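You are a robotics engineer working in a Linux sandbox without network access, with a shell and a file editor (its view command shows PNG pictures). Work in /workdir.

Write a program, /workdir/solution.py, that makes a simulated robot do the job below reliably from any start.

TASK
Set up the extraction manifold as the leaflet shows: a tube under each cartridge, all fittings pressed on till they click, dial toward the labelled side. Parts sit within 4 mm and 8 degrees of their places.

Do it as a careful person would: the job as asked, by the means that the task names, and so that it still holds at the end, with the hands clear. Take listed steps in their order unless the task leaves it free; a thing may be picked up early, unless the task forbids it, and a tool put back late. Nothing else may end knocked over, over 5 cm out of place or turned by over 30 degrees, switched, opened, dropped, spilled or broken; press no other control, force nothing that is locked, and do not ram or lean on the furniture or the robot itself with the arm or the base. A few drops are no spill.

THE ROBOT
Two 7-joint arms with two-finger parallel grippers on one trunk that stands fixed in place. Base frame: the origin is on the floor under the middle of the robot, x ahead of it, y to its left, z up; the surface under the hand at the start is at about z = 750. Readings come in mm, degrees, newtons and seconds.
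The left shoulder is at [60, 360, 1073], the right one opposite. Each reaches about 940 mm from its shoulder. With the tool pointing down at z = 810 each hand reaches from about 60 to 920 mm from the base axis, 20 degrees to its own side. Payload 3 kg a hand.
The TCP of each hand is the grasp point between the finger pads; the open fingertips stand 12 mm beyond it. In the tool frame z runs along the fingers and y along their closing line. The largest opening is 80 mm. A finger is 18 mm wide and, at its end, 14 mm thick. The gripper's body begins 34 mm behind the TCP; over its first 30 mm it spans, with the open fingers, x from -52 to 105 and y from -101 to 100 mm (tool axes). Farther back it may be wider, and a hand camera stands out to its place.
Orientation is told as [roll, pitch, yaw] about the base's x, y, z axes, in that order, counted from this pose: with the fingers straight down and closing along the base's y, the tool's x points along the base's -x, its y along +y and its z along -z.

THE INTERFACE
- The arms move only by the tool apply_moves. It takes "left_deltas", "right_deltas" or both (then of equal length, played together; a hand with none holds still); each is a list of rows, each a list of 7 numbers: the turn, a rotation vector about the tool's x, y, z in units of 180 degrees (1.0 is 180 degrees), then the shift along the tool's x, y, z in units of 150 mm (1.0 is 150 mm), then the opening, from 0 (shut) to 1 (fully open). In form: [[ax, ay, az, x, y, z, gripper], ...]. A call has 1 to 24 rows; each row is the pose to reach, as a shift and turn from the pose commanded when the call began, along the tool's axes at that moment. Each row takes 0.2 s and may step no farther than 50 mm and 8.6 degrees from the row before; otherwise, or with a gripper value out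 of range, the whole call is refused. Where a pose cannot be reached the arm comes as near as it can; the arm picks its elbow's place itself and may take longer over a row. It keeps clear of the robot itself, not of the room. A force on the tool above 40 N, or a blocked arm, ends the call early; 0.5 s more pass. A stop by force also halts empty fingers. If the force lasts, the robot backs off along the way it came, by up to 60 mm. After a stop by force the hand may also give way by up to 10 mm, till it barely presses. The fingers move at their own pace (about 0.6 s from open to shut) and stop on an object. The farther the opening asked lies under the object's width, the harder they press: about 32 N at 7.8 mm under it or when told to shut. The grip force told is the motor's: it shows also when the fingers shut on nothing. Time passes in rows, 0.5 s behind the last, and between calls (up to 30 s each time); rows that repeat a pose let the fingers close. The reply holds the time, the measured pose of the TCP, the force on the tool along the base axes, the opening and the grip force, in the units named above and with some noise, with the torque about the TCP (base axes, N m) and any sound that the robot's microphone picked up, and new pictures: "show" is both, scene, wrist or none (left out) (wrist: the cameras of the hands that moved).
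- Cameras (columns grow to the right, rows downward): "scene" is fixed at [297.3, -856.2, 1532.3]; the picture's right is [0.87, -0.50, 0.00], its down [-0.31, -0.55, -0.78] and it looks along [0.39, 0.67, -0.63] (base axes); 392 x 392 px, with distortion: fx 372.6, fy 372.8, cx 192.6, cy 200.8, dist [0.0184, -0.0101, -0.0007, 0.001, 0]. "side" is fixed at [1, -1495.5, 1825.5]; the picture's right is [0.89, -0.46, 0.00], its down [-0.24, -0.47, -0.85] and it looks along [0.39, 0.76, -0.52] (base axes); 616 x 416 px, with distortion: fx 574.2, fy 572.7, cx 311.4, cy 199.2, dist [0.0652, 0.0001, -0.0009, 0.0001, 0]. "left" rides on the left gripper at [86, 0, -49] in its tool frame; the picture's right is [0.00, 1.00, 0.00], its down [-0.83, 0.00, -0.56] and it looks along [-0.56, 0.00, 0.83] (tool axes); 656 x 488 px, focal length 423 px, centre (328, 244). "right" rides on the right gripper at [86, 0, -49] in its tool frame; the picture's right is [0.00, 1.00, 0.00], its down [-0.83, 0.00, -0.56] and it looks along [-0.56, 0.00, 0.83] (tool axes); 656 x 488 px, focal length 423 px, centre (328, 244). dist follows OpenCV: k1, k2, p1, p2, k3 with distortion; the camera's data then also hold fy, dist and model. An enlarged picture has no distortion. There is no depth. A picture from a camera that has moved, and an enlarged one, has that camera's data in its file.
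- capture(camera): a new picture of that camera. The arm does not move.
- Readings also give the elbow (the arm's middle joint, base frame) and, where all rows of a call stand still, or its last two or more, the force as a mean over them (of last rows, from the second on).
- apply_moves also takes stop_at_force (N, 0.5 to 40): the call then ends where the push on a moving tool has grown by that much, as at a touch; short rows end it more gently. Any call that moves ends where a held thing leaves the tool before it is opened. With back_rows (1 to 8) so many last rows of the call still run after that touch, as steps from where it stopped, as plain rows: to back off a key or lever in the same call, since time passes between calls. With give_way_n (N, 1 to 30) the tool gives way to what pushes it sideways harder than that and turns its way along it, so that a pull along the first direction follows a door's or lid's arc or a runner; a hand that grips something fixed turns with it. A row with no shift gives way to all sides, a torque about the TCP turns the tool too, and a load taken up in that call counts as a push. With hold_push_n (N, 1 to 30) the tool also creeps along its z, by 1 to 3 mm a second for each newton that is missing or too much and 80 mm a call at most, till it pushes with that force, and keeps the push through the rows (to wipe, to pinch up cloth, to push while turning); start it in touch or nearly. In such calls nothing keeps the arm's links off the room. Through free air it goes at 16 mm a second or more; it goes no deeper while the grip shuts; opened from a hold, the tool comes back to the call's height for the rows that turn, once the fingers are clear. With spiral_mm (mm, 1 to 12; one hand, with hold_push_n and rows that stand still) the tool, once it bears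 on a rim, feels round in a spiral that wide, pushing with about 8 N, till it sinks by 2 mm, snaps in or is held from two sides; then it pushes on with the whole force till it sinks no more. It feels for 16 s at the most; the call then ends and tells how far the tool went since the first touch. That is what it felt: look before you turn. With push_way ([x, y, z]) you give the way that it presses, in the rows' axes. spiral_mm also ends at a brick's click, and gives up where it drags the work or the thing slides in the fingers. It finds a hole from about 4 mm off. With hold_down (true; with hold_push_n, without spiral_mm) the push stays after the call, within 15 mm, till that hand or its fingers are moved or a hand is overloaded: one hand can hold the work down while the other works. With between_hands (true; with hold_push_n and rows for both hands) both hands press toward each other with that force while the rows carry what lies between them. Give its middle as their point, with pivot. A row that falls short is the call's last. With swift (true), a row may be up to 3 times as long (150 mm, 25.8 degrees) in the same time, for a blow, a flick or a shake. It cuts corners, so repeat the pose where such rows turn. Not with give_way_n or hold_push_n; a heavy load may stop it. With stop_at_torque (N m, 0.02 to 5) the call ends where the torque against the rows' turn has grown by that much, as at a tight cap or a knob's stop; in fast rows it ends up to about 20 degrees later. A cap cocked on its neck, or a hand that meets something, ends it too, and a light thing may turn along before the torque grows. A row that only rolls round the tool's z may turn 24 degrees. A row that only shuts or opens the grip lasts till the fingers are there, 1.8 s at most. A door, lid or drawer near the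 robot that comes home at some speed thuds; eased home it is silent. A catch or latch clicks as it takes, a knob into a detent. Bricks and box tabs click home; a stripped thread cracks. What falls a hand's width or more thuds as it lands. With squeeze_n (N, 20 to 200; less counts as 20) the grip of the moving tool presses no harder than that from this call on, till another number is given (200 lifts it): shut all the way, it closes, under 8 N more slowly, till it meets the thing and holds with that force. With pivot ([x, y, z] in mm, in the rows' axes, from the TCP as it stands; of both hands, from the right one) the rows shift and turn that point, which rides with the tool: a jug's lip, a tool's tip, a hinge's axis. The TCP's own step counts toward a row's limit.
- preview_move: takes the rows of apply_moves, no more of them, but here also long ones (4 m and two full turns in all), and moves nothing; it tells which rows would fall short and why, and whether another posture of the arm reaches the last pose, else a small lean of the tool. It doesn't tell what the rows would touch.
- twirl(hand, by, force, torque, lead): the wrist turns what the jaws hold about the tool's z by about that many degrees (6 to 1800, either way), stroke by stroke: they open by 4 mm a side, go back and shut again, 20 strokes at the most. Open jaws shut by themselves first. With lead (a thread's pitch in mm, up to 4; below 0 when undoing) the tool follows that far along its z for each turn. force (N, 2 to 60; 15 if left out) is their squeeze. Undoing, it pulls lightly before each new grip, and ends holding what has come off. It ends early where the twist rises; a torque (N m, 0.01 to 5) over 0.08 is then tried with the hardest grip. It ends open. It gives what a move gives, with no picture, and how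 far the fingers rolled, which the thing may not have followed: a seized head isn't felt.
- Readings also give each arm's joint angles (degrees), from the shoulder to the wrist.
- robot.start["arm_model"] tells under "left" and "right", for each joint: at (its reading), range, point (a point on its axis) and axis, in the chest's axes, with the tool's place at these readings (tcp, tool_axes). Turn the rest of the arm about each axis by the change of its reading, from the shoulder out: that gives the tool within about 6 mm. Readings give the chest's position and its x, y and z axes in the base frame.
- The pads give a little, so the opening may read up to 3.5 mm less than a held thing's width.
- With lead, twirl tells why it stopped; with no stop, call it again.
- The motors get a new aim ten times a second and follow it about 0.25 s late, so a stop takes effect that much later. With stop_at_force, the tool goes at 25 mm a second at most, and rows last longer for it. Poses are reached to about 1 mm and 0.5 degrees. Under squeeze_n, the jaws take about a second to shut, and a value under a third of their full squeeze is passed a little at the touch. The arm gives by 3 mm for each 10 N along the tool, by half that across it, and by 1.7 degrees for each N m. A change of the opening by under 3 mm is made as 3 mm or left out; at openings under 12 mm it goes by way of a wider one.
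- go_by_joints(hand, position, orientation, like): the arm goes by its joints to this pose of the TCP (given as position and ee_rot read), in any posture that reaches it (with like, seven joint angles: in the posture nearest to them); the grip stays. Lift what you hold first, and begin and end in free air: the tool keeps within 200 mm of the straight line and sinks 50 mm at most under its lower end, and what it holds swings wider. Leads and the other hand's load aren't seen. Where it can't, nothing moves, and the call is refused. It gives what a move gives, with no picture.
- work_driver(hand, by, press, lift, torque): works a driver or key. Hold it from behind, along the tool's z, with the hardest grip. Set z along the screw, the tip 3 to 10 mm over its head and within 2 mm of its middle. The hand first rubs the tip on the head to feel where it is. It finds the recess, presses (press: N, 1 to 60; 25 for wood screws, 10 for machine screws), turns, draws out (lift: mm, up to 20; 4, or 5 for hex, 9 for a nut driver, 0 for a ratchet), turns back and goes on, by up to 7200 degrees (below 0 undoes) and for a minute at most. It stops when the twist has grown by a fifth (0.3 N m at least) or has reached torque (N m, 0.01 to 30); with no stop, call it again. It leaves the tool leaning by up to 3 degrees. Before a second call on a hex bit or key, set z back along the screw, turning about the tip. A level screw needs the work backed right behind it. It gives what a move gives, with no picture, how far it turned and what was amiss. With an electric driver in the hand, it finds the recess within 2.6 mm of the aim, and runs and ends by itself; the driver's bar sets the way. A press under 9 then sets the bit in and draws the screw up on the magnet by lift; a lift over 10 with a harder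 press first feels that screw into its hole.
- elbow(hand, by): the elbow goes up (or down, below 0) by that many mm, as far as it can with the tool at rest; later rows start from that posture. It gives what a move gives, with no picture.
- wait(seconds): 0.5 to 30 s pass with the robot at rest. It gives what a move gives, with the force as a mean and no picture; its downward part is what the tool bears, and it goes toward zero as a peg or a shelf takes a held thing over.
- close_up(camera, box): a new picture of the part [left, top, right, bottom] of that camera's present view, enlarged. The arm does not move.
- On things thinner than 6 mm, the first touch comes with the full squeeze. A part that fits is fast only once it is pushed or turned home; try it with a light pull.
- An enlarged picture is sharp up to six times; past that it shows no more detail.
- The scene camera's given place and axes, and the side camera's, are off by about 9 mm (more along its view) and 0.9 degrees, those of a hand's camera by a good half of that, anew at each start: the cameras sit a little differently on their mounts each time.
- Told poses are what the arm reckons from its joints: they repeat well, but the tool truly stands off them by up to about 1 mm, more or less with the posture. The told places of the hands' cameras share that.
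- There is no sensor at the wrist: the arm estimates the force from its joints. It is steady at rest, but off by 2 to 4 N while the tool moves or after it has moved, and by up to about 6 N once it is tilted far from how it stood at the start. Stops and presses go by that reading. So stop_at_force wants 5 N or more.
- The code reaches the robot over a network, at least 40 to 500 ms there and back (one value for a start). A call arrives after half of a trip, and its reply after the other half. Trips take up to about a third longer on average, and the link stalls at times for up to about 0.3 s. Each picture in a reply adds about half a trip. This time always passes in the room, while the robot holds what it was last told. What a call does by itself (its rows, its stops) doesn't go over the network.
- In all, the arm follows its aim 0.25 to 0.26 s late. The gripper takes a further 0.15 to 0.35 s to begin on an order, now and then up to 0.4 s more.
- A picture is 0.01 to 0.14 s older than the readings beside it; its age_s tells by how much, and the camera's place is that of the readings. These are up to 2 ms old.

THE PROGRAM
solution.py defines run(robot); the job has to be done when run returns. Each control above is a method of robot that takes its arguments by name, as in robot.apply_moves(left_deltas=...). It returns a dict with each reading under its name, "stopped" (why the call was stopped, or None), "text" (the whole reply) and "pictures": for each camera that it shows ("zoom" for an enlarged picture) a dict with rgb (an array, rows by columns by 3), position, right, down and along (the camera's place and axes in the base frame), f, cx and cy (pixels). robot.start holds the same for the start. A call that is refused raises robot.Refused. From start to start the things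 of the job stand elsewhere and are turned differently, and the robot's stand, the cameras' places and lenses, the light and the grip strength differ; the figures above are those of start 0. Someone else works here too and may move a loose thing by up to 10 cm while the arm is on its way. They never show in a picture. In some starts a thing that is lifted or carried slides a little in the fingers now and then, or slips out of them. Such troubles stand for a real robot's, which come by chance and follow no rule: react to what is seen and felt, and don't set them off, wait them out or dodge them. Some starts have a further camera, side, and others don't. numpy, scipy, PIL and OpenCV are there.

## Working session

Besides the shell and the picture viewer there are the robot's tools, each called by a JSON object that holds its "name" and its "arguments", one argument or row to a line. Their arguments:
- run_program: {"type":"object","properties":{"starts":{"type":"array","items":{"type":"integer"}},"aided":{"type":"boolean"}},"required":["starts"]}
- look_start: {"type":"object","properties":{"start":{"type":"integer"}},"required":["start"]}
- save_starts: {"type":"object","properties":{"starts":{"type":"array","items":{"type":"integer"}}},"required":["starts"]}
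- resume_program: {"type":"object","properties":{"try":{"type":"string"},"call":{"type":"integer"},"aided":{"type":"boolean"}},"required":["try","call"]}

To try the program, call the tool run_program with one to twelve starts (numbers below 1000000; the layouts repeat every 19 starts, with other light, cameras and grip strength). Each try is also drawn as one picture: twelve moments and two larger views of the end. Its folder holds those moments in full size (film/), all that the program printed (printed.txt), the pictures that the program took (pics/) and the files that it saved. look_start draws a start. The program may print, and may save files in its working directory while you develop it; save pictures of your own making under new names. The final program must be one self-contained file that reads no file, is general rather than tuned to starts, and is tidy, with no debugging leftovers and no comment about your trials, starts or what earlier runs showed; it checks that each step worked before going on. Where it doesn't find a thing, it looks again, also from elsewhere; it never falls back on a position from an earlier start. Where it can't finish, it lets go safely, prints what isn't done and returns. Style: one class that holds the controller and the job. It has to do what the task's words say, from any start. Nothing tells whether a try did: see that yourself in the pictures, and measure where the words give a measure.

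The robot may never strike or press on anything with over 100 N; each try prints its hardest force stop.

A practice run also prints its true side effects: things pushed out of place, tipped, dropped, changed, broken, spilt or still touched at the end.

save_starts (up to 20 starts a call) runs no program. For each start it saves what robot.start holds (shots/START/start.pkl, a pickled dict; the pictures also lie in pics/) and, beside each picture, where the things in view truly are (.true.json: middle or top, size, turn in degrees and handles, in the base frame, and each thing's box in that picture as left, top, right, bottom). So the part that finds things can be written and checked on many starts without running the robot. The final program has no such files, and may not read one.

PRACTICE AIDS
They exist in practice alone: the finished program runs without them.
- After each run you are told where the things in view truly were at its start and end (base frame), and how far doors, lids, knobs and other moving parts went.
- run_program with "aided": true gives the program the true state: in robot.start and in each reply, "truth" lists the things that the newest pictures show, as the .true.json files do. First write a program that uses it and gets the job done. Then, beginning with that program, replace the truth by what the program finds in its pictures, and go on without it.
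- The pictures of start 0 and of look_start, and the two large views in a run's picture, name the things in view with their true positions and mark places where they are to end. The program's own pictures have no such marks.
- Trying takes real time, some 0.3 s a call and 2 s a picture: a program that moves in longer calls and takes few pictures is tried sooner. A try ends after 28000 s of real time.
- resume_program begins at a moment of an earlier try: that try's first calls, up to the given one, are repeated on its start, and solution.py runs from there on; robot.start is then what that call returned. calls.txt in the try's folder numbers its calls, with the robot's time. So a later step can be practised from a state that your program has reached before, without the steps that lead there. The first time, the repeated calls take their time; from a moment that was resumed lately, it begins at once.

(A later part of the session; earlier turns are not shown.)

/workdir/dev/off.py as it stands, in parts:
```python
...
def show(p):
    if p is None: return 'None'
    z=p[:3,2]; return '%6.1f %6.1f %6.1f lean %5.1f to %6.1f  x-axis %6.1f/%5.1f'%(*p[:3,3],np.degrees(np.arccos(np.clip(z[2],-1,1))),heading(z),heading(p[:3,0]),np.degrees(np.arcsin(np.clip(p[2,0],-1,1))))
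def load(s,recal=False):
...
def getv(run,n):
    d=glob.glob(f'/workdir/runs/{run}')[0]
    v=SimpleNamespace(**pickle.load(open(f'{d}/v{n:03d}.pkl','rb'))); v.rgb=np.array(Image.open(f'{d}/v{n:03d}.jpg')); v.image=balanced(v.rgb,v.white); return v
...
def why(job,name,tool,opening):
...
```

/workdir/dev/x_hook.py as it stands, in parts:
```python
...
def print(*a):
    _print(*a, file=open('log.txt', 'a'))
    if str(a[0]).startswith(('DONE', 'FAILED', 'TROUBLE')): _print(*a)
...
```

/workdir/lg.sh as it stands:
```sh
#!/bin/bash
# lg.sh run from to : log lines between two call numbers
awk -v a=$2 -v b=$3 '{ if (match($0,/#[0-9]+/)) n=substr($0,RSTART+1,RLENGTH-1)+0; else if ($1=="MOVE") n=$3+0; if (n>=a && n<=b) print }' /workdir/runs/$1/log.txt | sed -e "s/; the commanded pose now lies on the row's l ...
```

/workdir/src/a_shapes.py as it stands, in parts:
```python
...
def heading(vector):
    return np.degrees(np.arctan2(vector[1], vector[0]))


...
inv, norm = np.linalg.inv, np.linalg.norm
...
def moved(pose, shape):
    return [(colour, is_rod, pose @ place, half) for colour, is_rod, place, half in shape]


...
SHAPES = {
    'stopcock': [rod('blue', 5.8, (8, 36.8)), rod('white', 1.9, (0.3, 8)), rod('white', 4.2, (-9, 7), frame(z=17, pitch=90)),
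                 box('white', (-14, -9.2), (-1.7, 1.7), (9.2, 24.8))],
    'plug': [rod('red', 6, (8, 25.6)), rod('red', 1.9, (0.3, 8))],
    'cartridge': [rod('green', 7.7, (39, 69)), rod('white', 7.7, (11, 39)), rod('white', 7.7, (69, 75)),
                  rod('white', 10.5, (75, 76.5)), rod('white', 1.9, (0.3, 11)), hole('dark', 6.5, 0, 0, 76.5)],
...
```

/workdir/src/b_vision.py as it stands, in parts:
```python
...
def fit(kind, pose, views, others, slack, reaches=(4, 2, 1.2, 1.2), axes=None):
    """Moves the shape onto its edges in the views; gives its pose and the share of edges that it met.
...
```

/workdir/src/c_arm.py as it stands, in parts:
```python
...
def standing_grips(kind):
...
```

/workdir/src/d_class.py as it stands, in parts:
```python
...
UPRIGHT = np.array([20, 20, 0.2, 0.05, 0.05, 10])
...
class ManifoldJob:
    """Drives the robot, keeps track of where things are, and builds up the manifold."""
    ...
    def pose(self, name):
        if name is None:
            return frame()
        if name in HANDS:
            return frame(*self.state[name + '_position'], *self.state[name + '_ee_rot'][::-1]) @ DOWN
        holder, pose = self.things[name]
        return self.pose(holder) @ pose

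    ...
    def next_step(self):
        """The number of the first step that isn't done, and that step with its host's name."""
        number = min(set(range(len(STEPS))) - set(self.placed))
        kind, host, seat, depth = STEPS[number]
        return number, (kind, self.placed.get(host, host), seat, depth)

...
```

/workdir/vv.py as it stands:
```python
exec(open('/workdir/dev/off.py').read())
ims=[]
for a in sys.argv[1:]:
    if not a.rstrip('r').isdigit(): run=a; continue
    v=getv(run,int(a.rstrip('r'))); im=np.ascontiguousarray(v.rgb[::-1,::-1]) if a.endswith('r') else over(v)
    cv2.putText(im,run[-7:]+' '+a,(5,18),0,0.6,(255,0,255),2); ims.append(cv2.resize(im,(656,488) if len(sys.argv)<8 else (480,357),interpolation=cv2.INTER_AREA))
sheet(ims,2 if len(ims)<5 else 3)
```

```bash
cd /workdir; for s in 100 101 102 103 104 105 106 107 108 109 114 115; do echo == $s; grep -E 'TROUBLE|FAILED|DONE' runs/019_start$s/log.txt | cut -c1-150; done; ls runs/019_start107 | grep -v -E '^v[0-9]' | tr '\n' ' '; cat runs/019_start107/printed.txt | tail -5
```

```text
== 100
TROUBLE step 0 call 26 the plug was missed
TROUBLE step 9 call 265 the right arm was stopped on its way: it found no way there; nothing moved
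TROUBLE step 15 call 489 the cartridge does not go in
DONE t985
== 101
TROUBLE step 7 call 154 the stopcock was missed
DONE t811
== 102
TROUBLE step 15 call 400 the cartridge does not go in
TROUBLE step 18 call 500 the right arm was stopped on its way: stopped in row 6 (right hand): the held thing left the tool; the command
TROUBLE step 18 call 517 no gauge can be reached
TROUBLE step 18 call 531 no gauge is to be seen
TROUBLE step 18 call 547 no gauge can be reached
TROUBLE step 18 call 565 no gauge can be reached
FAILED step 18 KeyboardInterrupt('too many') 
== 103
TROUBLE step 0 call 33 the cartridge does not go in
TROUBLE step 0 call 42 the cartridge does not go in
TROUBLE step 7 call 234 the stopcock is not where it should be
TROUBLE step 15 call 547 the cartridge does not go in
TROUBLE step 15 call 558 the cartridge does not go in
TROUBLE step 15 call 607 the cartridge does not go in
FAILED step 15 KeyboardInterrupt('too many') 
== 104
TROUBLE step 8 call 246 the stopcock does not go in
TROUBLE step 8 call 254 the stopcock does not go in
TROUBLE step 11 call 440 the cartridge is not where it should be
TROUBLE step 14 call 559 the cartridge does not go in
TROUBLE step 14 call 568 the cartridge does not go in
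TROUBLE step 15 call 653 the cartridge does not go in
FAILED step 15 KeyboardInterrupt('too many') 
== 105
TROUBLE step 9 call 359 the stopcock is not where it should be
TROUBLE step 10 call 423 row 5 steps farther than a row can; nothing moved
DONE t1150
== 106
TROUBLE step 0 call 78 the carrier does not go in
TROUBLE step 0 call 121 the carrier does not go in
TROUBLE step 2 call 181 the tube is not where it should be
TROUBLE step 3 call 214 the tube is not where it should be
TROUBLE step 3 call 248 the tube is not where it should be
TROUBLE step 7 call 358 the lid is not where it was
FAILED step 7 KeyboardInterrupt('too many') 
== 107
TROUBLE step 0 call 63 row 20 steps farther than a row can; nothing moved
TROUBLE step 0 call 132 the left arm was stopped on its way: stopped in row 6 (left hand): the held thing left the tool; the commanded
TROUBLE step 1 call 178 no tube can be reached
TROUBLE step 1 call 192 no tube can be reached
TROUBLE step 1 call 206 no tube can be reached
TROUBLE step 1 call 224 no tube can be reached
FAILED step 1 KeyboardInterrupt('too many') 
== 108
TROUBLE step 0 call 31 the right arm was stopped on its way: it found no way there; nothing moved
TROUBLE step 7 call 181 row 19 steps farther than a row can; nothing moved
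TROUBLE step 8 call 279 the stopcock is not where it should be
TROUBLE step 12 call 478 row 8 steps farther than a row can; nothing moved
TROUBLE step 15 call 579 the cartridge does not go in
TROUBLE step 15 call 588 the cartridge does not go in
FAILED step 15 KeyboardInterrupt('too many') 
== 109
TROUBLE step 0 call 35 the stopcock is not seen in the jaws
TROUBLE step 0 call 152 the cartridge does not go in
TROUBLE step 16 call 666 the cartridge is not where it should be
TROUBLE step 16 call 715 the cartridge is not where it should be
TROUBLE step 17 call 744 no cartridge is to be seen
TROUBLE step 17 call 758 no cartridge is to be seen
FAILED step 17 KeyboardInterrupt('too many') 
== 114
TROUBLE step 0 call 36 the stopcock was missed
TROUBLE step 0 call 73 the stopcock was missed
TROUBLE step 3 call 177 the left arm was stopped on its way: stopped in row 5 (left hand): the held thing left the tool; the commanded
TROUBLE step 3 call 226 the tube does not go in
TROUBLE step 15 call 717 the stopcock is not where it was
TROUBLE step 15 call 751 the stopcock is not where it was
FAILED step 15 KeyboardInterrupt('too many') 
== 115
TROUBLE step 10 call 328 the right arm was stopped on its way: it found no way there; nothing moved
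TROUBLE step 10 call 358 the right arm was stopped on its way: stopped (right hand): the arm was blocked (hand on something outside); t
TROUBLE step 10 call 390 the right arm was stopped on its way: stopped (right hand): the force on the tool passed its limit at 40 N (th
TROUBLE step 10 call 426 the right arm was stopped on its way: stopped (right hand): the force on the tool passed its limit at 40 N (th
TROUBLE step 10 call 452 the hand met something on its way to the stopcock
FAILED gave up step 10 t801
calls.txt film film.png log.txt pics printed.txt solution.py state0016.pkl state0029.pkl state0044.pkl state0054.pkl state0094.pkl state0112.pkl state0123.pkl state0154.pkl state0178.pkl state0192.pkl state0206.pkl state0224.pkl survey0093.pkl survey0151.pkl survey0191.pkl survey0205.pkl survey0221.pkl TROUBLE step 1 call 178 no tube can be reached
TROUBLE step 1 call 192 no tube can be reached
TROUBLE step 1 call 206 no tube can be reached
TROUBLE step 1 call 224 no tube can be reached
FAILED step 1 KeyboardInterrupt('too many') 
```

```bash
cd /workdir; W=200 ./lg.sh 019_start107 0 140 | head -150
```

```text
 #1 t2 l n5 sw p[ 459.5 150. 1111.6] F[ 0.6 -0.1 -1.1] o79.9 g0 
 #4 t4 l n6 sw p[ 542.4 314.6 1066.1] F[ 1.4 -0.3 0.6] o79.9 g0 
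 #7 t6 l n7 sw p[ 613.8 109.8 1046.1] F[-2.1 1.6 -1.8] o79.9 g0 
 #10 t8 l n6 sw p[ 545.3 20.4 1059.4] F[ 2.1 -0.3 -0.2] o79.9 g0 
 #13 t10 l n6 sw p[481.3 90.6 942.8] F[ 0.9 0.5 -1.4] o79.9 g0 
 #16 t28 l n13 sw p[ 328.6 479.1 1099.3] F[2.1 0.5 0.4] o79.9 g0 
 found {'tube': 5, 'cartridge': 5, 'stopcock': 5, 'plug': 1, 'gauge': 1, 'rack': 1, 'tank': 1, 'lid': 1, 'carrier': 1}
MOVE call 16 t28 step 0: stopcock 1 left -32/-20>118/-21 to rack [-69.4 -19.7 6. ] cost 2.9 
 #17 t32 r n10 sw p[ 327.4 -519.4 1099.4] F[ 2.2 -0.4 -1.2] o79.9 g0 
 #18 t36 l n15 sw p[468.6 1.1 821.4] F[1.6 0.8 1.6] o21.8 g0 
 fit v19 stopcock 0.84 d[-0.5 -0.7 -0.1] r[ 1. -0.9 -0.1]
 #20 t37 l n3 p[478. -7.1 788.9] F[0.3 2.5 1.5] o21.8 g0 
 #21 t39 l n5 {F10} p[485.1 -11.7 765. ] F[-2.2 2.5 3.5] o21.8 g0 
 #22 t40 l n1 p[485.1 -11.7 765. ] F[-0.9 1.8 1.8] o10.4 g37 
 #23 t46 l n24 sw p[378.4 93.6 874.4] F[ 2.3 1.3 -2.4] o10.4 g37 
 #24 t47 l n6 sw p[377. 93.5 783.1] F[ 1.7 -0.5 -3.7] o10.4 g37 
 fit v25 stopcock 0.71 d[0.8 0.2 0.5] r[ 2.3 -4.1 1.3]
 #26 t49 l n4 {F8} p[377.4 95. 766.2] F[1.8 0.7 1. ] o10.4 g37 stopped in row 4: FORCE 
 #27 t50 l n1 p[377.5 95. 766.5] F[2.8 0.6 1.6] o21.2 g0 
 #28 t52 l n4 p[377.9 94.8 811. ] F[ 1.5 0.6 -1.3] o21.4 g0 
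 fit v29 stopcock 0.87 d[0.7 0.1 0.1] r[-1. 1.5 3.5]
MOVE call 29 t52 step 0: tube 5 left -45/0>-75/-0 to rack [ 85.1 -33.6 2.5] cost 11.1 [-40.4 -23.3 0. ]
 #30 t55 l n3 sw p[377.6 94.8 861.4] F[ 2.9 0. -2.2] o26.5 g0 
 #31 t60 l go_by n0 p[597.3 293. 904.2] F[2.6 1. 0.1] o26.5 g0 
 #32 t60 l n1 p[597.2 293. 904.2] F[2.7 0.9 0.1] o26.5 g0 
 fit v33 tube 0.80 d[ 0.1 -0.1 0.1] r[0.1 0.1 0. ]
 #34 t62 l n3 p[597.3 293.3 869.5] F[-0.2 0.6 1.3] o26.5 g0 
 #35 t63 l n5 {F10} p[597.2 293. 844.1] F[0.8 0.6 2.2] o26.5 g0 
 #36 t64 l n1 p[597.2 293.1 844. ] F[1. 0.9 1.9] o14.9 g37 
 #37 t68 l n17 sw p[548.9 50.3 860.8] F[1.5 2.1 1.2] o14.9 g37 
 fit v38 tube 0.67 d[-0. -1.1 0.6] r[-0.6 -0. -0.1]
 #39 t70 l n4 {F6} p[548.5 49.9 842.2] F[0.4 0.7 0.6] o14.9 g37 
 #40 t73 l n9 {F6} p[507.8 27.2 841.7] F[ 0.7 0.6 -0.7] o14.9 g37 
 #41 t74 l n1 p[511.4 28.3 841.7] F[0.6 1.7 1.7] o14.9 g37 
 #42 t75 l n4 p[511.4 28.6 886.5] F[ 1.8 1.1 -1.3] o14.9 g37 
 #43 t78 l n10 sw p[501.7 97.8 956. ] F[ 0.7 1.4 -2.7] o14.9 g37 
MOVE call 44 t78 step 0: tube 5 left -0/16>-45/1 to rack [134.3 210. 4. ] cost 2.2 
 #45 t82 l n12 sw p[596.4 294.3 927.8] F[2.6 0. 0.1] o14.9 g37 
 fit v46 tube 0.77 d[-0.1 0.1 -0.5] r[ 0. 0.1 -0. ]
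 fit v46 rack 0.50 d[-0.6 0.2 -0. ] r[ 0. 0. -0.]
 #47 t83 l n5 p[596.7 293.8 887.3] F[0.7 0.1 0.3] o14.9 g37 
 fit v48 tube 0.72 d[ 0.3 0. -0. ] r[-0.1 -0.1 0. ]
 fit v48 rack 0.56 d[-0.7 0.4 -0. ] r[ 0. 0. -0.]
 #49 t85 l n3 p[596.5 293.7 879.6] F[0.8 0.9 0. ] o14.9 g37 
 #50 t87 l n7 {F12} p[596.8 293.1 847.2] F[0.1 0.5 0.8] o14.9 g37 
 #51 t88 l n1 p[597. 293.2 843.9] F[-0.4 -0.4 3.2] o14.9 g37 
 #52 t89 l n1 p[596.8 293.3 842.6] F[0.6 0.6 0.3] o25.9 g0 
 #53 t90 l n4 p[596.8 293.7 887.2] F[ 2.5 -0.1 0.4] o25.9 g0 
 fit v54 tube 0.80 d[-0.1 -0. 0.1] r[ 0.1 -0.1 -0. ]
MOVE call 54 t90 step 0: stopcock 3 right 163/51>12/-39 to rack [0. 0. 5.] cost 1.9 
 #55 t94 l n12 sw p[ 329. 479.9 1099.6] F[1.9 0.2 1.3] o25.9 g0 
 #56 t96 r n2 sw p[ 327.7 -519.3 1099.4] F[-0.1 -0.4 0.6] o22.3 g0 
 #57 t99 r go_by n0 p[444.7 33.6 852.9] F[ 2.3 -2.5 -0.8] o22.3 g0 
 #58 t100 r n2 p[444.8 32.5 803. ] F[ 1.9 -1.7 -1.1] o22.3 g0 
 fit v59 stopcock 0.82 d[-1.9 -0.9 -0.1] r[ 2. -0.5 -0.3]
 #60 t101 r n3 p[468.8 23.8 781.3] F[ 2.3 -2.8 -1. ] o22.3 g0 
 #61 t103 r n5 {F10} p[487.4 17.9 765.8] F[ 2.3 -2.5 -0.1] o22.3 g0 
 #62 t104 r n1 p[487.3 18. 765.8] F[ 2.3 -2.8 -0.3] o10.6 g37 
TROUBLE step 0 call 63 row 20 steps farther than a row can; nothing moved
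 #64 t105 r n1 p[487.3 18. 765.8] F[ 2.3 -2.7 -0.3] o10.6 g37 
 #65 t107 r n5 sw p[486.8 18.1 875.4] F[ 1.7 -1.9 -4.1] o10.6 g37 
 #66 t111 r go_by n0 p[454. 120.9 875.8] F[ 0.6 -3.2 -2.6] o10.6 g37 
 #67 t112 r n2 p[454.3 120.9 842.8] F[-0.5 -3. -2.8] o10.6 g37 
 fit v68 stopcock 0.82 d[-0. 0.6 -1.2] r[0.5 1.1 0.1]
 fit v68 rack 0.63 d[-0.1 -0.2 -0. ] r[ 0. -0. -0.1]
 #69 t114 r n4 p[454. 120.8 802.7] F[ 2.7 -0.5 -0.1] o10.6 g37 
 fit v70 stopcock 0.83 d[-0.3 -0.3 0.1] r[-0.4 0.1 -0.4]
 fit v70 rack 0.56 d[-0.1 -0.3 0. ] r[ 0. 0. -0.1]
 #71 t115 r n3 p[454. 119.8 795.3] F[ 2.4 -2.5 -1.3] o10.6 g37 
 #72 t116 r n2 p[453.8 119.7 791.8] F[ 2.6 -3.3 3.6] o10.6 g37 
 #73 t118 r n1 p[453.8 119.5 791.8] F[ 3.1 -2.7 -1.4] o21.6 g0 
 #74 t119 r n4 p[453.7 119.8 834.6] F[ 0.8 -3.2 0. ] o21.6 g0 
 fit v75 stopcock 0.85 d[ 0.8 -0.3 0.4] r[ 0.2 -0. -1. ]
 #76 t121 r n5 sw p[453.7 119.3 914.4] F[ 0.5 -3.5 -2.5] o21.6 g0 
 #77 t125 r go_by n0 p[ 329.7 -520.4 1100.2] F[ 0.1 -1.1 -1.4] o21.6 g0 
 #78 t126 r n1 p[ 330.1 -520.4 1100.2] F[ 0.2 -1.2 -1.5] o21.6 g0 
 #79 t128 l n6 sw p[ 456.2 182. 1130.9] F[1.8 1.9 1.7] o79.9 g0 
 #82 t130 l n5 sw p[ 539.8 361. 1089.9] F[0.9 1. 0.8] o79.9 g0 
 #85 t131 l n5 sw p[ 596.2 114.5 1070.8] F[ 2.2 0.4 -2.1] o79.9 g0 
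 #88 t134 l n10 sw p[ 549.4 63.4 1068.6] F[2.3 2.8 1. ] o79.9 g0 
 #91 t136 l n7 sw p[476.6 112.8 963.5] F[0.6 2.7 1.5] o79.9 g0 
 #94 t144 l n12 sw p[ 328.9 478.7 1100.3] F[ 2.1 2.7 -0.1] o79.9 g0 
 found {'tube': 5, 'cartridge': 5, 'stopcock': 5, 'plug': 1, 'gauge': 1, 'rack': 1, 'tank': 1, 'lid': 1, 'carrier': 1}
MOVE call 94 t144 step 0: tube 5 left -60/-8>-0/-8 to rack [ 45.6 -201. 2.5] cost 5.3 [-43.8 25.3 0. ]
 #95 t146 r n2 sw p[ 472.7 -253.6 968.8] F[ 1.2 -0.8 -1.6] o79.9 g0 
 #96 t148 r go_by n0 p[ 330.3 -520. 1099.8] F[ 1.2 -0.2 -0.5] o79.9 g0 
 #97 t149 r n1 p[ 329.8 -520. 1099.8] F[ 0.5 -0.8 -0.6] o79.9 g0 
 #98 t151 l n2 sw p[ 329.3 479.1 1099.9] F[1. 1.4 0.4] o26.1 g0 
 #99 t153 l go_by n0 p[592.4 301.2 904.7] F[0.6 2.7 2.9] o26.1 g0 
 #100 t154 l n1 p[592.3 301.2 904.6] F[0.4 0.6 1.3] o26.1 g0 
 fit v101 tube 0.79 d[ 0.1 -0.2 0.1] r[0.2 0.1 0.4]
 #102 t155 l n3 p[594.7 296.4 870.2] F[ 1.2 -0.6 1.9] o26.1 g0 
 #103 t157 l n5 {F10} p[597.4 293.4 845.6] F[1.3 1. 1.5] o26.1 g0 
 #104 t158 l n1 p[597.3 293.4 845.2] F[1.6 0.7 1.3] o15.1 g37 
 #105 t164 l n24 sw p[ 509.6 -118.1 859.5] F[ 0.8 -1.4 -0.5] o15.1 g37 
 fit v106 tube 0.77 d[-0.1 -0. 1.1] r[-0.1 -0. 0.2]
 #107 t165 l n4 {F6} p[ 508.3 -117.8 842.8] F[ 1.5 0. -1.1] o15.1 g37 
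 #108 t168 l n10 {F6} p[465. -92.5 842.9] F[0.3 1.6 2.2] o15.1 g37 
 #109 t169 l n1 p[468.3 -94.7 843.1] F[-1.5 1.2 1.6] o15.1 g36 
 #110 t170 l n4 p[468.6 -95.1 887.7] F[1.4 1. 0.9] o15.1 g37 
 #111 t172 l n7 sw p[421.9 -19.2 956. ] F[ 0.6 1. -1.6] o15.1 g37 
MOVE call 112 t172 step 0: tube 5 left -0/16>-75/-8 to rack [134.3 210. 4. ] cost 2.2 
 #113 t177 l n17 sw p[595.5 294.8 929.6] F[1.3 1.1 1.4] o15.1 g37 
 fit v114 tube 0.78 d[ 0.1 -0.3 0.3] r[-0.2 -0. 0.2]
 fit v114 rack 0.51 d[-0.6 -0.4 -0. ] r[ 0. -0. 0.]
 #115 t179 l n5 p[597.3 292.6 888.4] F[-0.7 -0.7 0.5] o15.1 g37 
 fit v116 tube 0.78 d[-0.1 -0.2 -0.4] r[-0.1 0.1 0.3]
 fit v116 rack 0.55 d[-0.6 -0.4 -0. ] r[-0. 0. 0.1]
 #117 t180 l n3 p[596.1 293.1 880.1] F[-0.2 1.1 0.3] o15.1 g37 
 #118 t182 l n7 {F12} p[596.3 292.4 847.7] F[1.6 0.9 1.3] o15.1 g37 
 #119 t183 l n1 p[596.7 292.4 844.9] F[0.8 1.5 6.2] o15.1 g37 
 #120 t184 l n1 p[596.6 292.4 844.9] F[1.7 1.4 1.5] o15.1 g36 
 #121 t185 l n1 p[596.6 292.4 844.9] F[1.7 1.5 1.2] o26.3 g0 
 #122 t186 l n4 p[596.4 292.5 890.1] F[1.3 1.3 0.5] o26.3 g0 
 fit v123 tube 0.77 d[-1. -0.3 0.1] r[ 0. -0.3 0. ]
MOVE call 123 t186 step 0: stopcock 5 left -8/-20>112/-21 to rack [ -71.5 -245.7 6. ] cost 3.2 
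 #124 t189 l n2 sw p[596.3 292.7 921.6] F[0.2 0.1 1.8] o22.1 g0 
 #125 t193 l go_by n0 p[459. -77.2 921.4] F[2. 0.5 2.7] o22.1 g0 
 #126 t194 l n4 p[459.5 -78.1 821.3] F[2.2 0. 0.9] o22.1 g0 
 fit v127 stopcock 0.82 d[-0.3 -0.4 -0.1] r[-0.5 -0.2 0.1]
 #128 t196 l n3 p[470.4 -79.4 788.7] F[1.9 1.1 2.1] o22.1 g0 
 #129 t197 l n5 {F10} p[480.1 -79.9 765.4] F[ 1.5 -1.5 1.8] o22.1 g0 
 #130 t199 l n1 p[480. -79.8 765.3] F[ 2. -1.9 1.4] o10.4 g37 
 #131 t204 l n24 sw p[ 396.3 -123.2 872. ] F[ 2.5 0.9 -0.5] o10.4 g37 
 #132 t206 l n10 sw p[ 377.1 -129.5 875.2] F[ 3.2 0.1 -1.3] o0.0 g27 stopped in row 6: the held thing left the tool 
TROUBLE step 0 call 132 the left arm was stopped on its way: stopped in row 6: the held thing left the tool; the commanded
 #133 t206 l n1 p[ 377.1 -129.4 875. ] F[ 3.1 0.3 -1.3] o0.0 g27 
 #134 t208 l n4 sw p[ 377. -129.1 905.1] F[ 3.8 -1. 0.1] o0.0 g27 
 #135 t212 l go_by n0 p[ 329.9 480.3 1099.8] F[1.4 1.2 1. ] o0.0 g27 
 #136 t213 l n1 p[ 330.2 480.2 1100. ] F[1.1 1.3 1.1] o0.0 g27 
 #137 t215 l n7 sw p[ 431.1 115.4 1136.6] F[1.1 0.7 0.5] o79.6 g0 
 #140 t217 l n6 sw p[ 525.8 273.2 1078.7] F[2.1 1.1 1.1] o79.6 g0 
```

```bash
cd /workdir; export OMP_NUM_THREADS=1 OPENBLAS_NUM_THREADS=1; cat > t70.py <<'E'
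exec(open('/workdir/dev/off.py').read())
c,st=pickle.load(open('runs/019_start107/state0178.pkl','rb'))
job=ManifoldJob.__new__(ManifoldJob); vars(job).update(st); job.state=pickle.load(open('runs/019_start107/survey0191.pkl','rb'))[2]
R=inv(job.pose('rack'))
for n in job.things: print(n, job.things[n][0], show(R@job.pose(n)))
print(show(job.pose('rack')))
step=job.next_step()[1]
seat=job.pose(step[1])@step[2]
for w in standing_grips('tube'):
    s=why(job,'tube 1',seat@w.take,26)
    if 'g' not in s: print(s)
print('--')
for w in standing_grips('tube')[::7][:24]:
    print(why(job,'tube 1',seat@w.take,26))
E
python t70.py; W=200 ./lg.sh 019_start107 150 180
```

```text
rack None    0.0    0.0    0.0 lean   0.0 to  -65.9  x-axis    0.0/ -0.0
tank None  109.7 -201.2    0.0 lean   0.0 to  170.2  x-axis   -2.7/  0.0
lid None  133.5 -475.1    4.0 lean   0.2 to  -86.3  x-axis   -0.6/ -0.0
carrier tank  114.5 -201.4    8.0 lean   0.0 to  176.5  x-axis   -3.6/  0.0
tube 1 rack  134.5   42.0    4.4 lean   0.1 to  148.3  x-axis   -0.0/  0.1
tube 2 rack  134.6   84.1    4.4 lean   0.2 to  171.3  x-axis   -0.1/  0.2
tube 3 rack  134.4  126.0    4.4 lean   0.2 to  164.6  x-axis   -0.1/  0.2
tube 4 rack  134.4  168.0    4.5 lean   0.3 to  168.5  x-axis    0.1/  0.3
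tube 5 rack  133.5  209.8    4.2 lean   0.2 to  139.9  x-axis  -15.4/  0.2
cartridge 1 rack   68.2   41.8    4.2 lean   0.2 to  123.3  x-axis   -0.0/  0.1
cartridge 2 rack   68.2   83.9    4.0 lean   0.2 to  175.1  x-axis    0.1/  0.2
cartridge 3 rack   68.0  125.9    3.9 lean   0.0 to -159.3  x-axis   -0.0/  0.0
cartridge 4 None  -72.7 -151.2    5.1 lean  85.5 to  107.2  x-axis  107.2/-85.5
cartridge 5 None  -77.1  262.3    5.4 lean  85.9 to  -89.0  x-axis  -88.9/-85.9
stopcock 1 None  -67.6  -19.7    5.9 lean  90.3 to  121.8  x-axis   31.9/ 12.2
stopcock 2 None  -50.0  114.2    5.7 lean  89.9 to  -80.8  x-axis -170.8/-15.9
stopcock 4 None  -97.9  130.6    5.9 lean  90.1 to  -23.7  x-axis -113.7/ 12.7
plug 1 None  -39.1 -248.6    7.1 lean  90.3 to  -44.5  x-axis  134.5/-89.7
gauge 1 rack  134.1    2.0   34.1 lean   0.3 to  140.4  x-axis    0.1/  0.2
stopcock 3 rack    0.5   41.7    5.4 lean   0.1 to -110.8  x-axis  -76.7/ -0.1
stopcock 5 None  -74.4 -319.4    6.1 lean  90.0 to  108.9  x-axis   18.9/ 30.1
 463.2   83.6  750.0 lean   0.0 to  -38.0  x-axis    0.1/ -0.0
--
-4/-0 l1 r1 g0:tank 1.0 g1:tank -1.0
11/-0 l1 r1 g0:tank 1.0 g1:tank -1.0
26/-0 l1 r1 g0:tank 1.0 g1:tank -1.0
41/-0 l1 r1 g0:tank 1.0 g1:tank -1.0
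56/-0 l1 r1 g0:tank 1.0 g1:tank -1.0
71/-0 l1 r1 g1:tank -1.0
86/-0 l0 r1 g1:tank -1.0
101/-0 l0 r1 g1:tank -1.0
116/-0 l1 r1 g0:tank 1.0 g1:tank -1.0
131/-0 l1 r1 g0:tank 1.0 g1:tank -1.0
146/-0 l1 r1 g0:tank 1.0 g1:tank -1.0
161/-0 l1 r1 g0:tank 1.0 g1:tank -1.0
176/0 l1 r1 g0:tank 1.0 g1:tank -1.0
-169/0 l1 r1 g0:tank 1.0 g1:tank -1.0
-154/0 l1 r1 g0:tank 1.0 g1:tank -1.0
-139/0 l1 r1 g0:tank 1.0 g1:tank -1.0
-124/0 l1 r1 g0:tank 1.0 g1:tank -1.0
-109/0 l1 r0 g1:tank -1.0
-94/0 l1 r0 g1:tank -1.0
-79/0 l1 r1 g1:tank -1.0
-64/0 l1 r1 g0:tank 1.0 g1:tank -1.0
-49/0 l1 r1 g0:tank 1.0 g1:tank -1.0
-34/0 l1 r1 g0:tank 1.0 g1:tank -1.0
-19/0 l1 r1 g0:tank 1.0 g1:tank -1.0
 #152 t233 r n2 sw p[ 447.3 -308. 975.6] F[ 1. -0.4 -1.9] o79.9 g0 
 #153 t235 r go_by n0 p[ 330.5 -519.9 1100.1] F[ 0.7 -1.5 -2.4] o79.9 g0 
 #154 t236 r n1 p[ 329.4 -520.4 1100.1] F[ 1. -1.9 -1.5] o79.9 g0 
 found {'tube': 5, 'cartridge': 5, 'stopcock': 5, 'plug': 1, 'gauge': 1, 'rack': 1, 'tank': 1, 'lid': 1, 'carrier': 1}
MOVE call 154 t236 step 0: carrier right -1/-0>-3/0 to tank [0. 0. 8.] cost 0.5 
 #155 t237 l n2 sw p[451.8 64.4 968.7] F[ 1.2 -0.5 1.4] o79.6 g0 
 #156 t240 l go_by n0 p[ 329.7 480.3 1100.4] F[ 0.3 -2. 0. ] o79.6 g0 
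 #157 t240 l n1 p[ 330. 480.3 1100.3] F[ 0. -1.9 0.3] o79.6 g0 
 #158 t244 r n14 sw p[477.9 -42.2 897.6] F[ 1.4 -1.9 -0.6] o23.8 g0 
 fit v159 tank 0.69 d[-2.1 -0.4 -0. ] r[-0. -0. 0.2]
 #160 t245 r n2 sw p[477.9 -42.8 922.5] F[ 1.8 -2.5 -1.9] o23.8 g0 
 #161 t248 r go_by n0 p[ 481.4 -391. 922.7] F[ 1.2 0. -2.5] o23.8 g0 
 #162 t248 r n1 p[ 480.5 -390.5 903.7] F[-1.3 0.4 0.3] o23.8 g0 
 fit v163 carrier 0.79 d[ 0.4 -1. -0. ] r[ 0. 0. -0.1]
 #164 t250 r n3 p[ 482.5 -390.9 869.5] F[ 0.4 -0.7 0.2] o23.8 g0 
 #165 t251 r n5 {F10} p[ 483.2 -391.8 844.1] F[ 3.2 -0.2 -0.6] o23.8 g0 
 #166 t252 r n1 p[ 483.1 -391.8 844.1] F[ 2.8 -0.5 -0.6] o13.9 g37 
 #167 t256 r n14 sw p[ 574.3 -117.4 979.9] F[ 0.9 -0.2 -2.7] o13.9 g38 
 fit v168 carrier 0.80 d[ 0.1 0.1 -0.9] r[-0. -0.1 -0.1]
 #169 t257 r n2 p[ 574. -118.1 967.3] F[ 0.5 -0.7 -3.4] o13.9 g37 
 fit v170 carrier 0.80 d[ 0.5 -0.1 0.1] r[-0. -0.3 0.2]
 #171 t258 r n3 p[ 574.3 -117.4 961. ] F[ 1.1 -2.9 3.2] o13.9 g37 
 #172 t270 r n4 {'hold_push_n': 8, 'spiral_mm': 4} p[ 571.5 -117.5 878.1] F[-2.2 1. -3.9] o13.9 g37 {'the right tool went since the first touch': [-2.9, 0.0, -82.9]}
 #173 t272 r n6 {F12} p[ 571.7 -117.2 852.8] F[ 0.1 -0.8 2.6] o13.9 g37 
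 #174 t272 r n2 p[ 572.8 -117.7 851. ] F[ 0.7 -1.2 9.5] o13.9 g37 
 #175 t273 r n1 p[ 572.5 -117.4 851.2] F[ 0.9 -0.9 4.4] o13.9 g37 
 #176 t275 r n1 p[ 572.5 -117.5 851.1] F[ 2.2 0.6 -1.2] o24.8 g0 
 #177 t277 r n4 p[ 571.4 -116.3 893.1] F[ 0. 1.2 -2.6] o24.8 g0 
 fit v178 carrier 0.74 d[ 4.8 -0.2 -0. ] r[ 0. 0. -0.9]
TROUBLE step 1 call 178 no tube can be reached
 #179 t284 r n16 sw p[ 329.4 -519.4 1100. ] F[ 1.7 -0.8 -1.7] o24.8 g0 
 #180 t286 l n6 sw p[ 460.7 150.2 1110.1] F[ 1. 1.6 -1.3] o79.6 g0 
```

```bash
cd /workdir; export OMP_NUM_THREADS=1 OPENBLAS_NUM_THREADS=1; python vv.py 019_start107 159 168 170 178; cat t62.py; python t62.py 019_start107; ls runs/019_start107/film
```

```text
exec(open('/workdir/dev/off.py').read())
for d in sorted(glob.glob('runs/'+sys.argv[1]+'*')):
    s=int(d.split('start')[1]); T={t['name']:t for t in truth(s)}
    out=[]
    for kind,key in (('tank','glass manifold tank'),('carrier','white tube carrier'),('lid','white manifold lid')):
        t=[x for x in truth(s) if key in x['name']][0]
        true=frame(*t['centre'],t['yaw']+90)@frame(*-np.array(KN[key][1]))
        for f in sorted(glob.glob(d+'/v*.pkl')):
            v=pickle.load(open(f,'rb'))
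            fs=[x for x in v['fits'] if x['kind']==kind]
            if fs:
                e=lambda p:'%5.1f %5.1f %5.1f'%(*(inv(true)@p)[:2,3],(heading((inv(true)@p)[:3,0])+90)%180-90)
                out.append('%s %s %.2f [%s] <- [%s]'%(kind[:2],f[-7:-4],fs[0]['score'],e(fs[0]['pose']),e(fs[0]['before']))); break
    print(s,' | '.join(out))
107 ta 159 0.69 [ -1.3  -0.1   0.4] <- [  0.8   0.4   0.2] | ca 163 0.79 [ -0.1  -0.2  -0.7] <- [ -0.4   0.7  -0.6]
00_0s.png
01_36s.png
02_60s.png
03_82s.png
04_100s.png
05_118s.png
06_134s.png
07_164s.png
08_204s.png
09_248s.png
10_305s.png
11_352s.png
```

View /workdir/v.png

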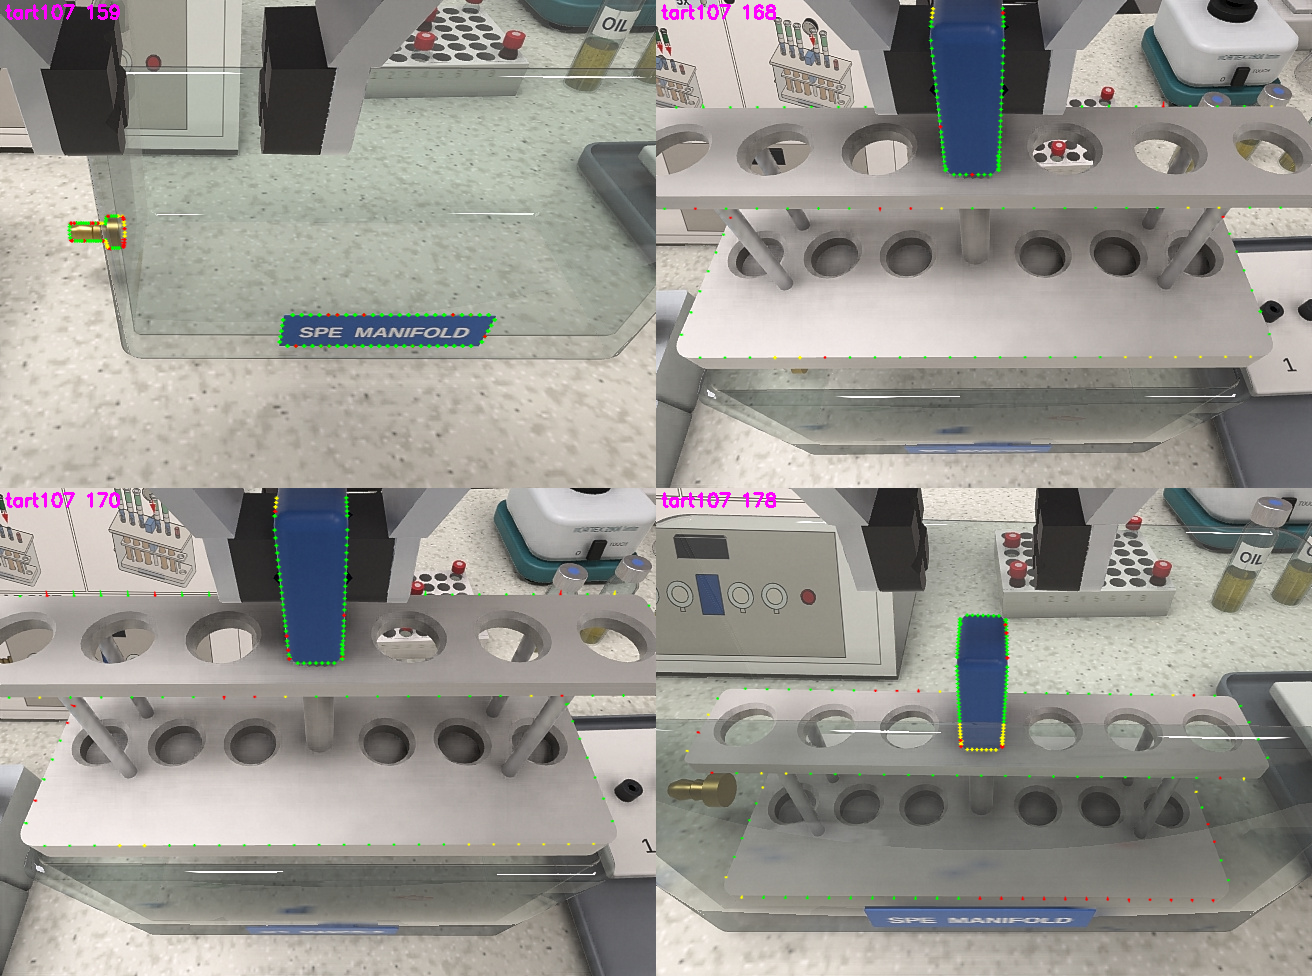

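```bash
cd /workdir; export OMP_NUM_THREADS=1 OPENBLAS_NUM_THREADS=1; python - <<'E'
import glob,re,json
for d in sorted(glob.glob('runs/01[789]*')+glob.glob('runs/02*')):
    L=open(d+'/log.txt').read().split('\n')
    for i,l in enumerate(L):
        if l.startswith('MOVE') and re.search(r': (carrier|lid) ',l):
            k=l.split()[6]; seg=[]
            for m in L[i+1:]:
                if m.startswith(('MOVE','TROUBLE')): break
                seg.append(m)
            fits=[j for j,m in enumerate(seg) if 'fit' in m and k in m]
            if len(fits)<3: continue
            tk=[m for m in seg[fits[0]:fits[1]] if ' n1 ' in m and 'g3' in m or 'g4' in m][:1]
            z0=float(re.search(r'p\[(.*?)\]',tk[0]).group(1).split()[2]) if tk else 0
            out=[]
            for m in seg[fits[2]+1:]:
                if m.strip().startswith('#'):
                    p=re.search(r'p\[(.*?)\]',m).group(1).split(); F=re.search(r'F\[(.*?)\]',m).group(1).split()
                    if ' g0' in m: break
                    out.append('%s%.1f/%s'%('S' if 'spiral' in m else '',float(p[2])-z0,F[2])+(re.search(r"touch': (.*)}",m).group(1) if 'touch\':' in m else ''))
            print(d[5:],k,' '.join(out), re.sub(' +',' ',seg[fits[-1]][10:]) if len(fits)>3 else '')
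t=json.load(open('shots/0/pics/000_scene.true.json'))['things']
for x in t:
    if any(k in x['name'] for k in('tank','carrier','lid','tray')): print(x)
E
```

```text
017_start0 carrier 4.1/3.3  carrier 0.76 d[0.4 0.1 0. ] r[-0. 0. -0.1]
017_start0 lid 112.3/-2.3  lid 0.53 d[ 1.1 -0.3 0. ] r[ 0. -0. -0.3]
017_start1 carrier 4.2/2.  carrier 0.74 d[ 0.2 0.5 -0. ] r[ 0. 0. -0.4]
017_start1 lid 109.9/3.6  lid 0.80 d[ 1.4 -0.3 0. ] r[-0. -0. 0.]
017_start10 carrier 117.3/1.7 S113.4/4.[2.8, 0.9, -3.7] 113.3/0.3  carrier 0.12 d[-2. -2.1 0. ] r[ 0. 0. -1.3]
017_start14 carrier 3.8/1.7  carrier 0.78 d[0.3 0.3 0. ] r[ 0. -0. 0.]
017_start4 carrier 4.9/3.5 carrier 0.75 d[-0.7 -0.8 0. ] r[0. 0. 0.]
017_start4 lid 110.2/-2.5  lid 0.69 d[1. 0.2 0. ] r[ 0. -0. 0.1]
017_start5 carrier 4.4/1.8 carrier 0.73 d[-0.9 0.1 -0. ] r[-0. 0. 0.1]
017_start5 lid 109.5/-2.7  lid 0.80 d[ 0.8 -0.1 0. ] r[-0. -0. 0.1]
017_start7 carrier 4.2/1. carrier 0.79 d[-0.7 0. -0. ] r[0. 0. 0.]
017_start7 lid 110.1/4.8 110.2/4.  lid 0.78 d[0.6 0.5 0. ] r[-0. -0. -0.2]Traceback (most recent call last):
  File "<stdin>", line 3, in <module>
FileNotFoundError: [Errno 2] No such file or directory: 'runs/018_start0/log.txt'
```

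```bash
cd /workdir; export OMP_NUM_THREADS=1 OPENBLAS_NUM_THREADS=1; cat > t71.py <<'E'
import glob,re,json,sys
for d in sorted(glob.glob('runs/'+sys.argv[1]+'*')):
    L=open(d+'/log.txt').read().split('\n')
    for i,l in enumerate(L):
        if l.startswith('MOVE') and re.search(r': (carrier|lid) ',l):
            k=l.split()[6]; seg=[]
            for m in L[i+1:]:
                if m.startswith(('MOVE','TROUBLE')): break
                seg.append(m)
            fits=[j for j,m in enumerate(seg) if 'fit' in m and k in m]
            if len(fits)<3: continue
            tk=[m for m in seg[fits[0]:fits[1]] if ' n1 ' in m and ('g3' in m or 'g4' in m or 'g2' in m)][:1]
            z0=float(re.search(r'p\[(.*?)\]',tk[0]).group(1).split()[2]) if tk else 0
            out=[]
            for m in seg[fits[2]+1:]:
                if m.strip().startswith('#'):
                    p=re.search(r'p\[(.*?)\]',m).group(1).split(); F=re.search(r'F\[(.*?)\]',m).group(1).split()
                    if ' g0' in m: break
                    out.append('%s%.1f/%s'%('S' if 'spiral' in m else '',float(p[2])-z0,F[2])+(re.search(r"touch': (\[.*?\])",m).group(1) if 'touch\':' in m else ''))
            print(d[5:],k,' '.join(out), re.sub(' +',' ',seg[fits[-1]][6:]) if len(fits)>3 else '')
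E
python t71.py 019; python - <<'E'
import json
t=json.load(open('shots/0/pics/000_scene.true.json'))['things']
for x in t:
    if any(k in x['name'] for k in('tank','carrier','lid','tray')): print(x)
E
```

```text
019_start100 carrier 114.0/-1.7 6.9/-2. 4.4/-0.6 v79 carrier 0.74 d[-1.2 0.5 0. ] r[0. 0. 0.4]
019_start100 lid 113.8/-3. 110.1/0.3 v177 lid 0.62 d[ 0.6 -0.3 0. ] r[ 0. -0. 0.2]
019_start101 carrier 115.2/0.7 6.5/0.6 4.0/4.4 4.5/-0.2 v50 carrier 0.76 d[-0.5 0.4 0. ] r[-0. 0. -0.5]
019_start101 lid 113.8/0.8 110.0/3.8 v144 lid 0.59 d[ 0.6 -0.3 0. ] r[-0. -0. 0.]
019_start102 carrier 116.9/4.5 116.9/3.6 S35.8/-1.5[-1.3, 0.1, -81.4] 7.7/-0.1 5.4/2.5 v68 carrier 0.74 d[ 3. -0.2 -0. ] r[-0. -0. -0.3]
019_start102 lid 115.1/-1.2 110.0/0.7 v163 lid 0.85 d[0.3 0.3 0. ] r[ 0. -0. -0.1]
019_start103 carrier 114.2/-3.6 7.9/-2.9 4.4/-0.5 v105 carrier 0.75 d[-0.8 -0.4 0. ] r[-0. 0. -0.]
019_start103 lid 113.9/-3.1 109.9/0.6 v231 lid 0.59 d[0.5 0.5 0. ] r[-0. -0. 0.2]
019_start104 carrier 114.1/-2.1 7.6/-0.2 4.5/-1.6 v74 carrier 0.72 d[-0.3 1. -0. ] r[0. 0. 0.1]
019_start104 lid 113.5/-1.1 109.9/1.7 v171 lid 0.63 d[ 1.1 -0.3 0. ] r[-0. -0. -0.2]
019_start105 carrier 115.0/-0.2 7.7/0.5 4.1/2.3 v186 carrier 0.73 d[-1.4 -0.4 0. ] r[ 0. 0. -0.1]
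019_start105 lid 114.7/-0.2 111.2/5.9 111.5/2.9 v284 lid 0.68 d[0.5 0.4 0. ] r[-0. -0. 0.1]
019_start106 carrier 124.5/-1.3 117.2/0.1 116.5/-1.5 116.3/9.5 130.1/-1.9 v74 carrier 0.68 d[-0.1 0.1 0.2] r[ 0. 0.1 -0. ]
019_start106 carrier 123.9/-0.4 118.4/4.4 118.4/2.9 S116.3/6.5[-1.7, 4.3, -2.1] 116.4/3. 115.2/-2.1 115.1/8.4 128.7/-1.9 v114 carrier 0.74 d[-0.5 0.2 0.4] r[0. 0.2 0. ]
019_start106 carrier 122.7/-1.1 117.0/4. 6.1/-1.1 4.6/0. v162 carrier 0.59 d[-0.2 -0.3 -0. ] r[-0. -0. -0.]
019_start106 lid 115.1/-1.5 110.1/-2. v314 lid 0.69 d[ 0.4 0. -0. ] r[-0. 0. -0.3]
019_start107 carrier 116.9/3.2 S34.0/-3.9[-2.9, 0.0, -82.9] 8.7/2.6 6.9/9.5 7.1/4.4 v178 carrier 0.74 d[ 4.8 -0.2 -0. ] r[ 0. 0. -0.9]
019_start108 carrier 116.9/4.1 116.9/3.5 S35.3/-1.5[-0.9, -0.6, -81.8] 8.6/2.7 5.8/9.7 6.3/5.2 v77 carrier 0.64 d[ 2.4 0.4 -0. ] r[ 0. 0. -0.]
019_start108 lid 113.0/-1.2 109.9/1.5 v173 lid 0.63 d[ 0.3 -0. 0. ] r[-0. -0. -0.1]
019_start109 carrier 115.0/0.1 7.3/-0.1 4.0/1.4 v213 carrier 0.71 d[-0.2 0.2 0. ] r[0. 0. 0.]
019_start109 lid 112.8/-1.3 110.0/2.5 v377 lid 0.64 d[0.8 0.5 0. ] r[-0. -0. 0.3]
019_start114 carrier 114.3/-4.5 7.4/-1.7 4.2/0.6 v135 carrier 0.77 d[0.2 0.5 0. ] r[ 0. -0. -0.4]
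019_start114 lid 115.0/-3.7 112.4/1.8 v398 lid 0.51 d[0.8 0.5 0. ] r[-0. -0. -0.6]
019_start115 carrier 115.0/0.1 7.8/-2.1 4.4/0. v121 carrier 0.67 d[-0.1 0.1 -0. ] r[ 0. 0. -0.3]
019_start115 lid 114.0/-1.8 109.9/1. v227 lid 0.73 d[0.4 0.5 0. ] r[-0. -0. -0.1]
{'name': 'glass manifold tank', 'centre': [772.0, -186.0, 811.0], 'size': [232.0, 96.0, 122.0], 'yaw': -94.0, 'tilt': 0, 'foot_top_z': [750.0, 872.0], 'box': [189, 179, 255, 263]}
{'name': 'white tube carrier', 'centre': [681.0, -486.0, 805.0], 'size': [194.0, 79.0, 102.0], 'yaw': -93.0, 'tilt': 0, 'foot_top_z': [754.0, 856.0], 'box': [219, 274, 292, 365]}
{'name': 'white manifold lid', 'centre': [796.0, -493.0, 775.0], 'size': [216.0, 101.0, 42.0], 'yaw': -93.0, 'tilt': 0, 'foot_top_z': [754.0, 796.0], 'box': [251, 262, 341, 347]}
```

```bash
cd /workdir; export OMP_NUM_THREADS=1 OPENBLAS_NUM_THREADS=1; cat > t72.py <<'E'
exec(open('/workdir/dev/off.py').read())
ims=[]
for d in sorted(glob.glob('runs/019*')):
    L=open(d+'/log.txt').read().split('\n')
    for i,l in enumerate(L):
        if l.startswith('MOVE') and ': carrier ' in l:
            seg=[]
            for m in L[i+1:]:
                if m.startswith(('MOVE','TROUBLE')): break
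                seg.append(m)
            vs=[(int(m.split()[1][1:]),m.split()[2]) for m in seg if m.startswith('  fit')]
            ns=sorted({n for n,k in vs})
            if len(ns)<4: continue
            V=[getv(d[5:],n) for n in ns]
            tank=V[0].fits[-1]['pose']; out=[]
            over_=V[2:4]
            for v in over_: v.hand=v.hand+moved(v.fits[-1]['pose'],SHAPES['carrier'])
            f=lambda p:'%5.1f %5.1f %5.1f'%(*(inv(tank)@p)[:2,3],heading((inv(tank)@p)[:3,0]))
            for use in (over_[:1],over_[1:],over_,over_+V[:1]):
                p,s=fit('tank',tank,use,[],UPRIGHT); out.append('[%s] %.2f'%(f(p),s))
            if len(V)>4:
                v=V[4]; 
                p,s=fit('tank',tank,[v],moved(v.fits[-1]['pose'],SHAPES['carrier']),UPRIGHT); out.append('rest [%s] %.2f carrier [%s]'%(f(p),s,f(v.fits[-1]['pose'])))
            print(d[-3:],ns[2],'touch' if any('spiral' in m for m in seg) else '     ',*out)
E
python t72.py
```

```text
100 71       [  0.5   0.8   0.3] 0.36 [  0.7  -0.4   0.1] 0.26 [  0.6   0.8   0.4] 0.28 [  0.0   0.1   0.1] 0.40 rest [ -0.2   0.7   0.2] 0.43 carrier [ -1.2   0.5   0.4]
101 41       [  0.8   1.8   0.1] 0.37 [  0.7   1.8   0.1] 0.59 [  0.7   1.8   0.1] 0.48 [  0.0   0.0   0.0] 0.44 rest [  0.5   0.3   0.2] 0.43 carrier [ -0.5   0.4  -0.5]
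102 58 touch [  1.1   1.8   0.0] 0.48 [  1.3   1.9   0.1] 0.54 [  1.2   1.9   0.1] 0.50 [ -0.0   0.0   0.0] 0.46 rest [  2.7  -0.4   0.1] 0.49 carrier [  3.0  -0.2  -0.3]
103 97       [  0.6   0.3   0.2] 0.41 [  0.6   0.7  -0.0] 0.37 [  0.6   0.3   0.2] 0.38 [  0.2   0.0   0.1] 0.49 rest [  0.4  -0.1   0.0] 0.63 carrier [ -0.8  -0.4  -0.0]
104 66       [  0.4   0.4   0.4] 0.36 [  0.9   0.6   0.3] 0.35 [  0.6   0.5   0.4] 0.36 [  0.1   0.1   0.1] 0.46 rest [  0.6  -0.2   0.5] 0.39 carrier [ -0.3   1.0   0.1]
105 178       [  0.6   0.2   0.2] 0.42 [  0.6  -0.6  -0.2] 0.32 [  0.6   0.2   0.2] 0.37 [  0.0   0.0  -0.0] 0.50 rest [  0.0  -0.2   0.1] 0.62 carrier [ -1.5  -0.2  -0.1]
106 72       [  2.3  -1.5  -0.1] 0.33 [  2.1   0.3  -0.3] 0.44 [  2.2   0.4  -0.3] 0.31 [  0.1   0.0   0.1] 0.25
106 112 touch [  2.1  -1.0  -1.5] 0.32 [ -0.0  -0.0  -0.0] 0.00 [  2.1  -1.0  -1.6] 0.22 [ -0.0  -0.1  -0.1] 0.45
106 154       [  1.2  -1.2  -1.4] 0.17 [  0.7  -0.1  -0.1] 0.29 [  1.8  -0.2  -0.2] 0.23 [  0.1  -0.0  -0.0] 0.33 rest [  0.9  -1.7   0.2] 0.45 carrier [ -0.2  -0.3  -0.0]
107 168 touch [  2.0   0.4   0.7] 0.35 [  2.1   2.4   0.6] 0.35 [  2.1   0.4   0.7] 0.33 [ -0.0  -0.0  -0.0] 0.41 rest [  1.1   2.6  -2.6] 0.25 carrier [  4.8  -0.0  -0.9]
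108 66 touch [  1.1  -1.7   0.3] 0.39 [  1.0   1.8   0.3] 0.30 [  1.1  -1.8   0.3] 0.37 [  0.0  -0.0  -0.0] 0.35 rest [  3.2   0.6   0.3] 0.40 carrier [  2.4   0.3  -0.0]
109 205       [  1.1   2.0  -0.1] 0.42 [  1.0  -1.0  -0.0] 0.47 [  1.0   1.8  -0.0] 0.45 [ -0.0   0.0   0.0] 0.40 rest [  0.4   0.3   0.1] 0.54 carrier [ -0.2   0.2   0.0]
114 127       [ -0.3   1.2   0.4] 0.46 [ -0.3  -0.2   0.3] 0.35 [ -0.3   1.2   0.4] 0.39 [ -0.1   0.0  -0.0] 0.49 rest [ -0.4   1.1   0.2] 0.56 carrier [  0.1   0.5  -0.4]
115 113       [  1.4   0.1   0.4] 0.44 [  1.2  -0.6  -0.1] 0.37 [  1.3  -0.1   0.3] 0.38 [  0.1   0.1   0.0] 0.41 rest [  0.9  -0.3   0.2] 0.52 carrier [ -0.1   0.1  -0.3]
```

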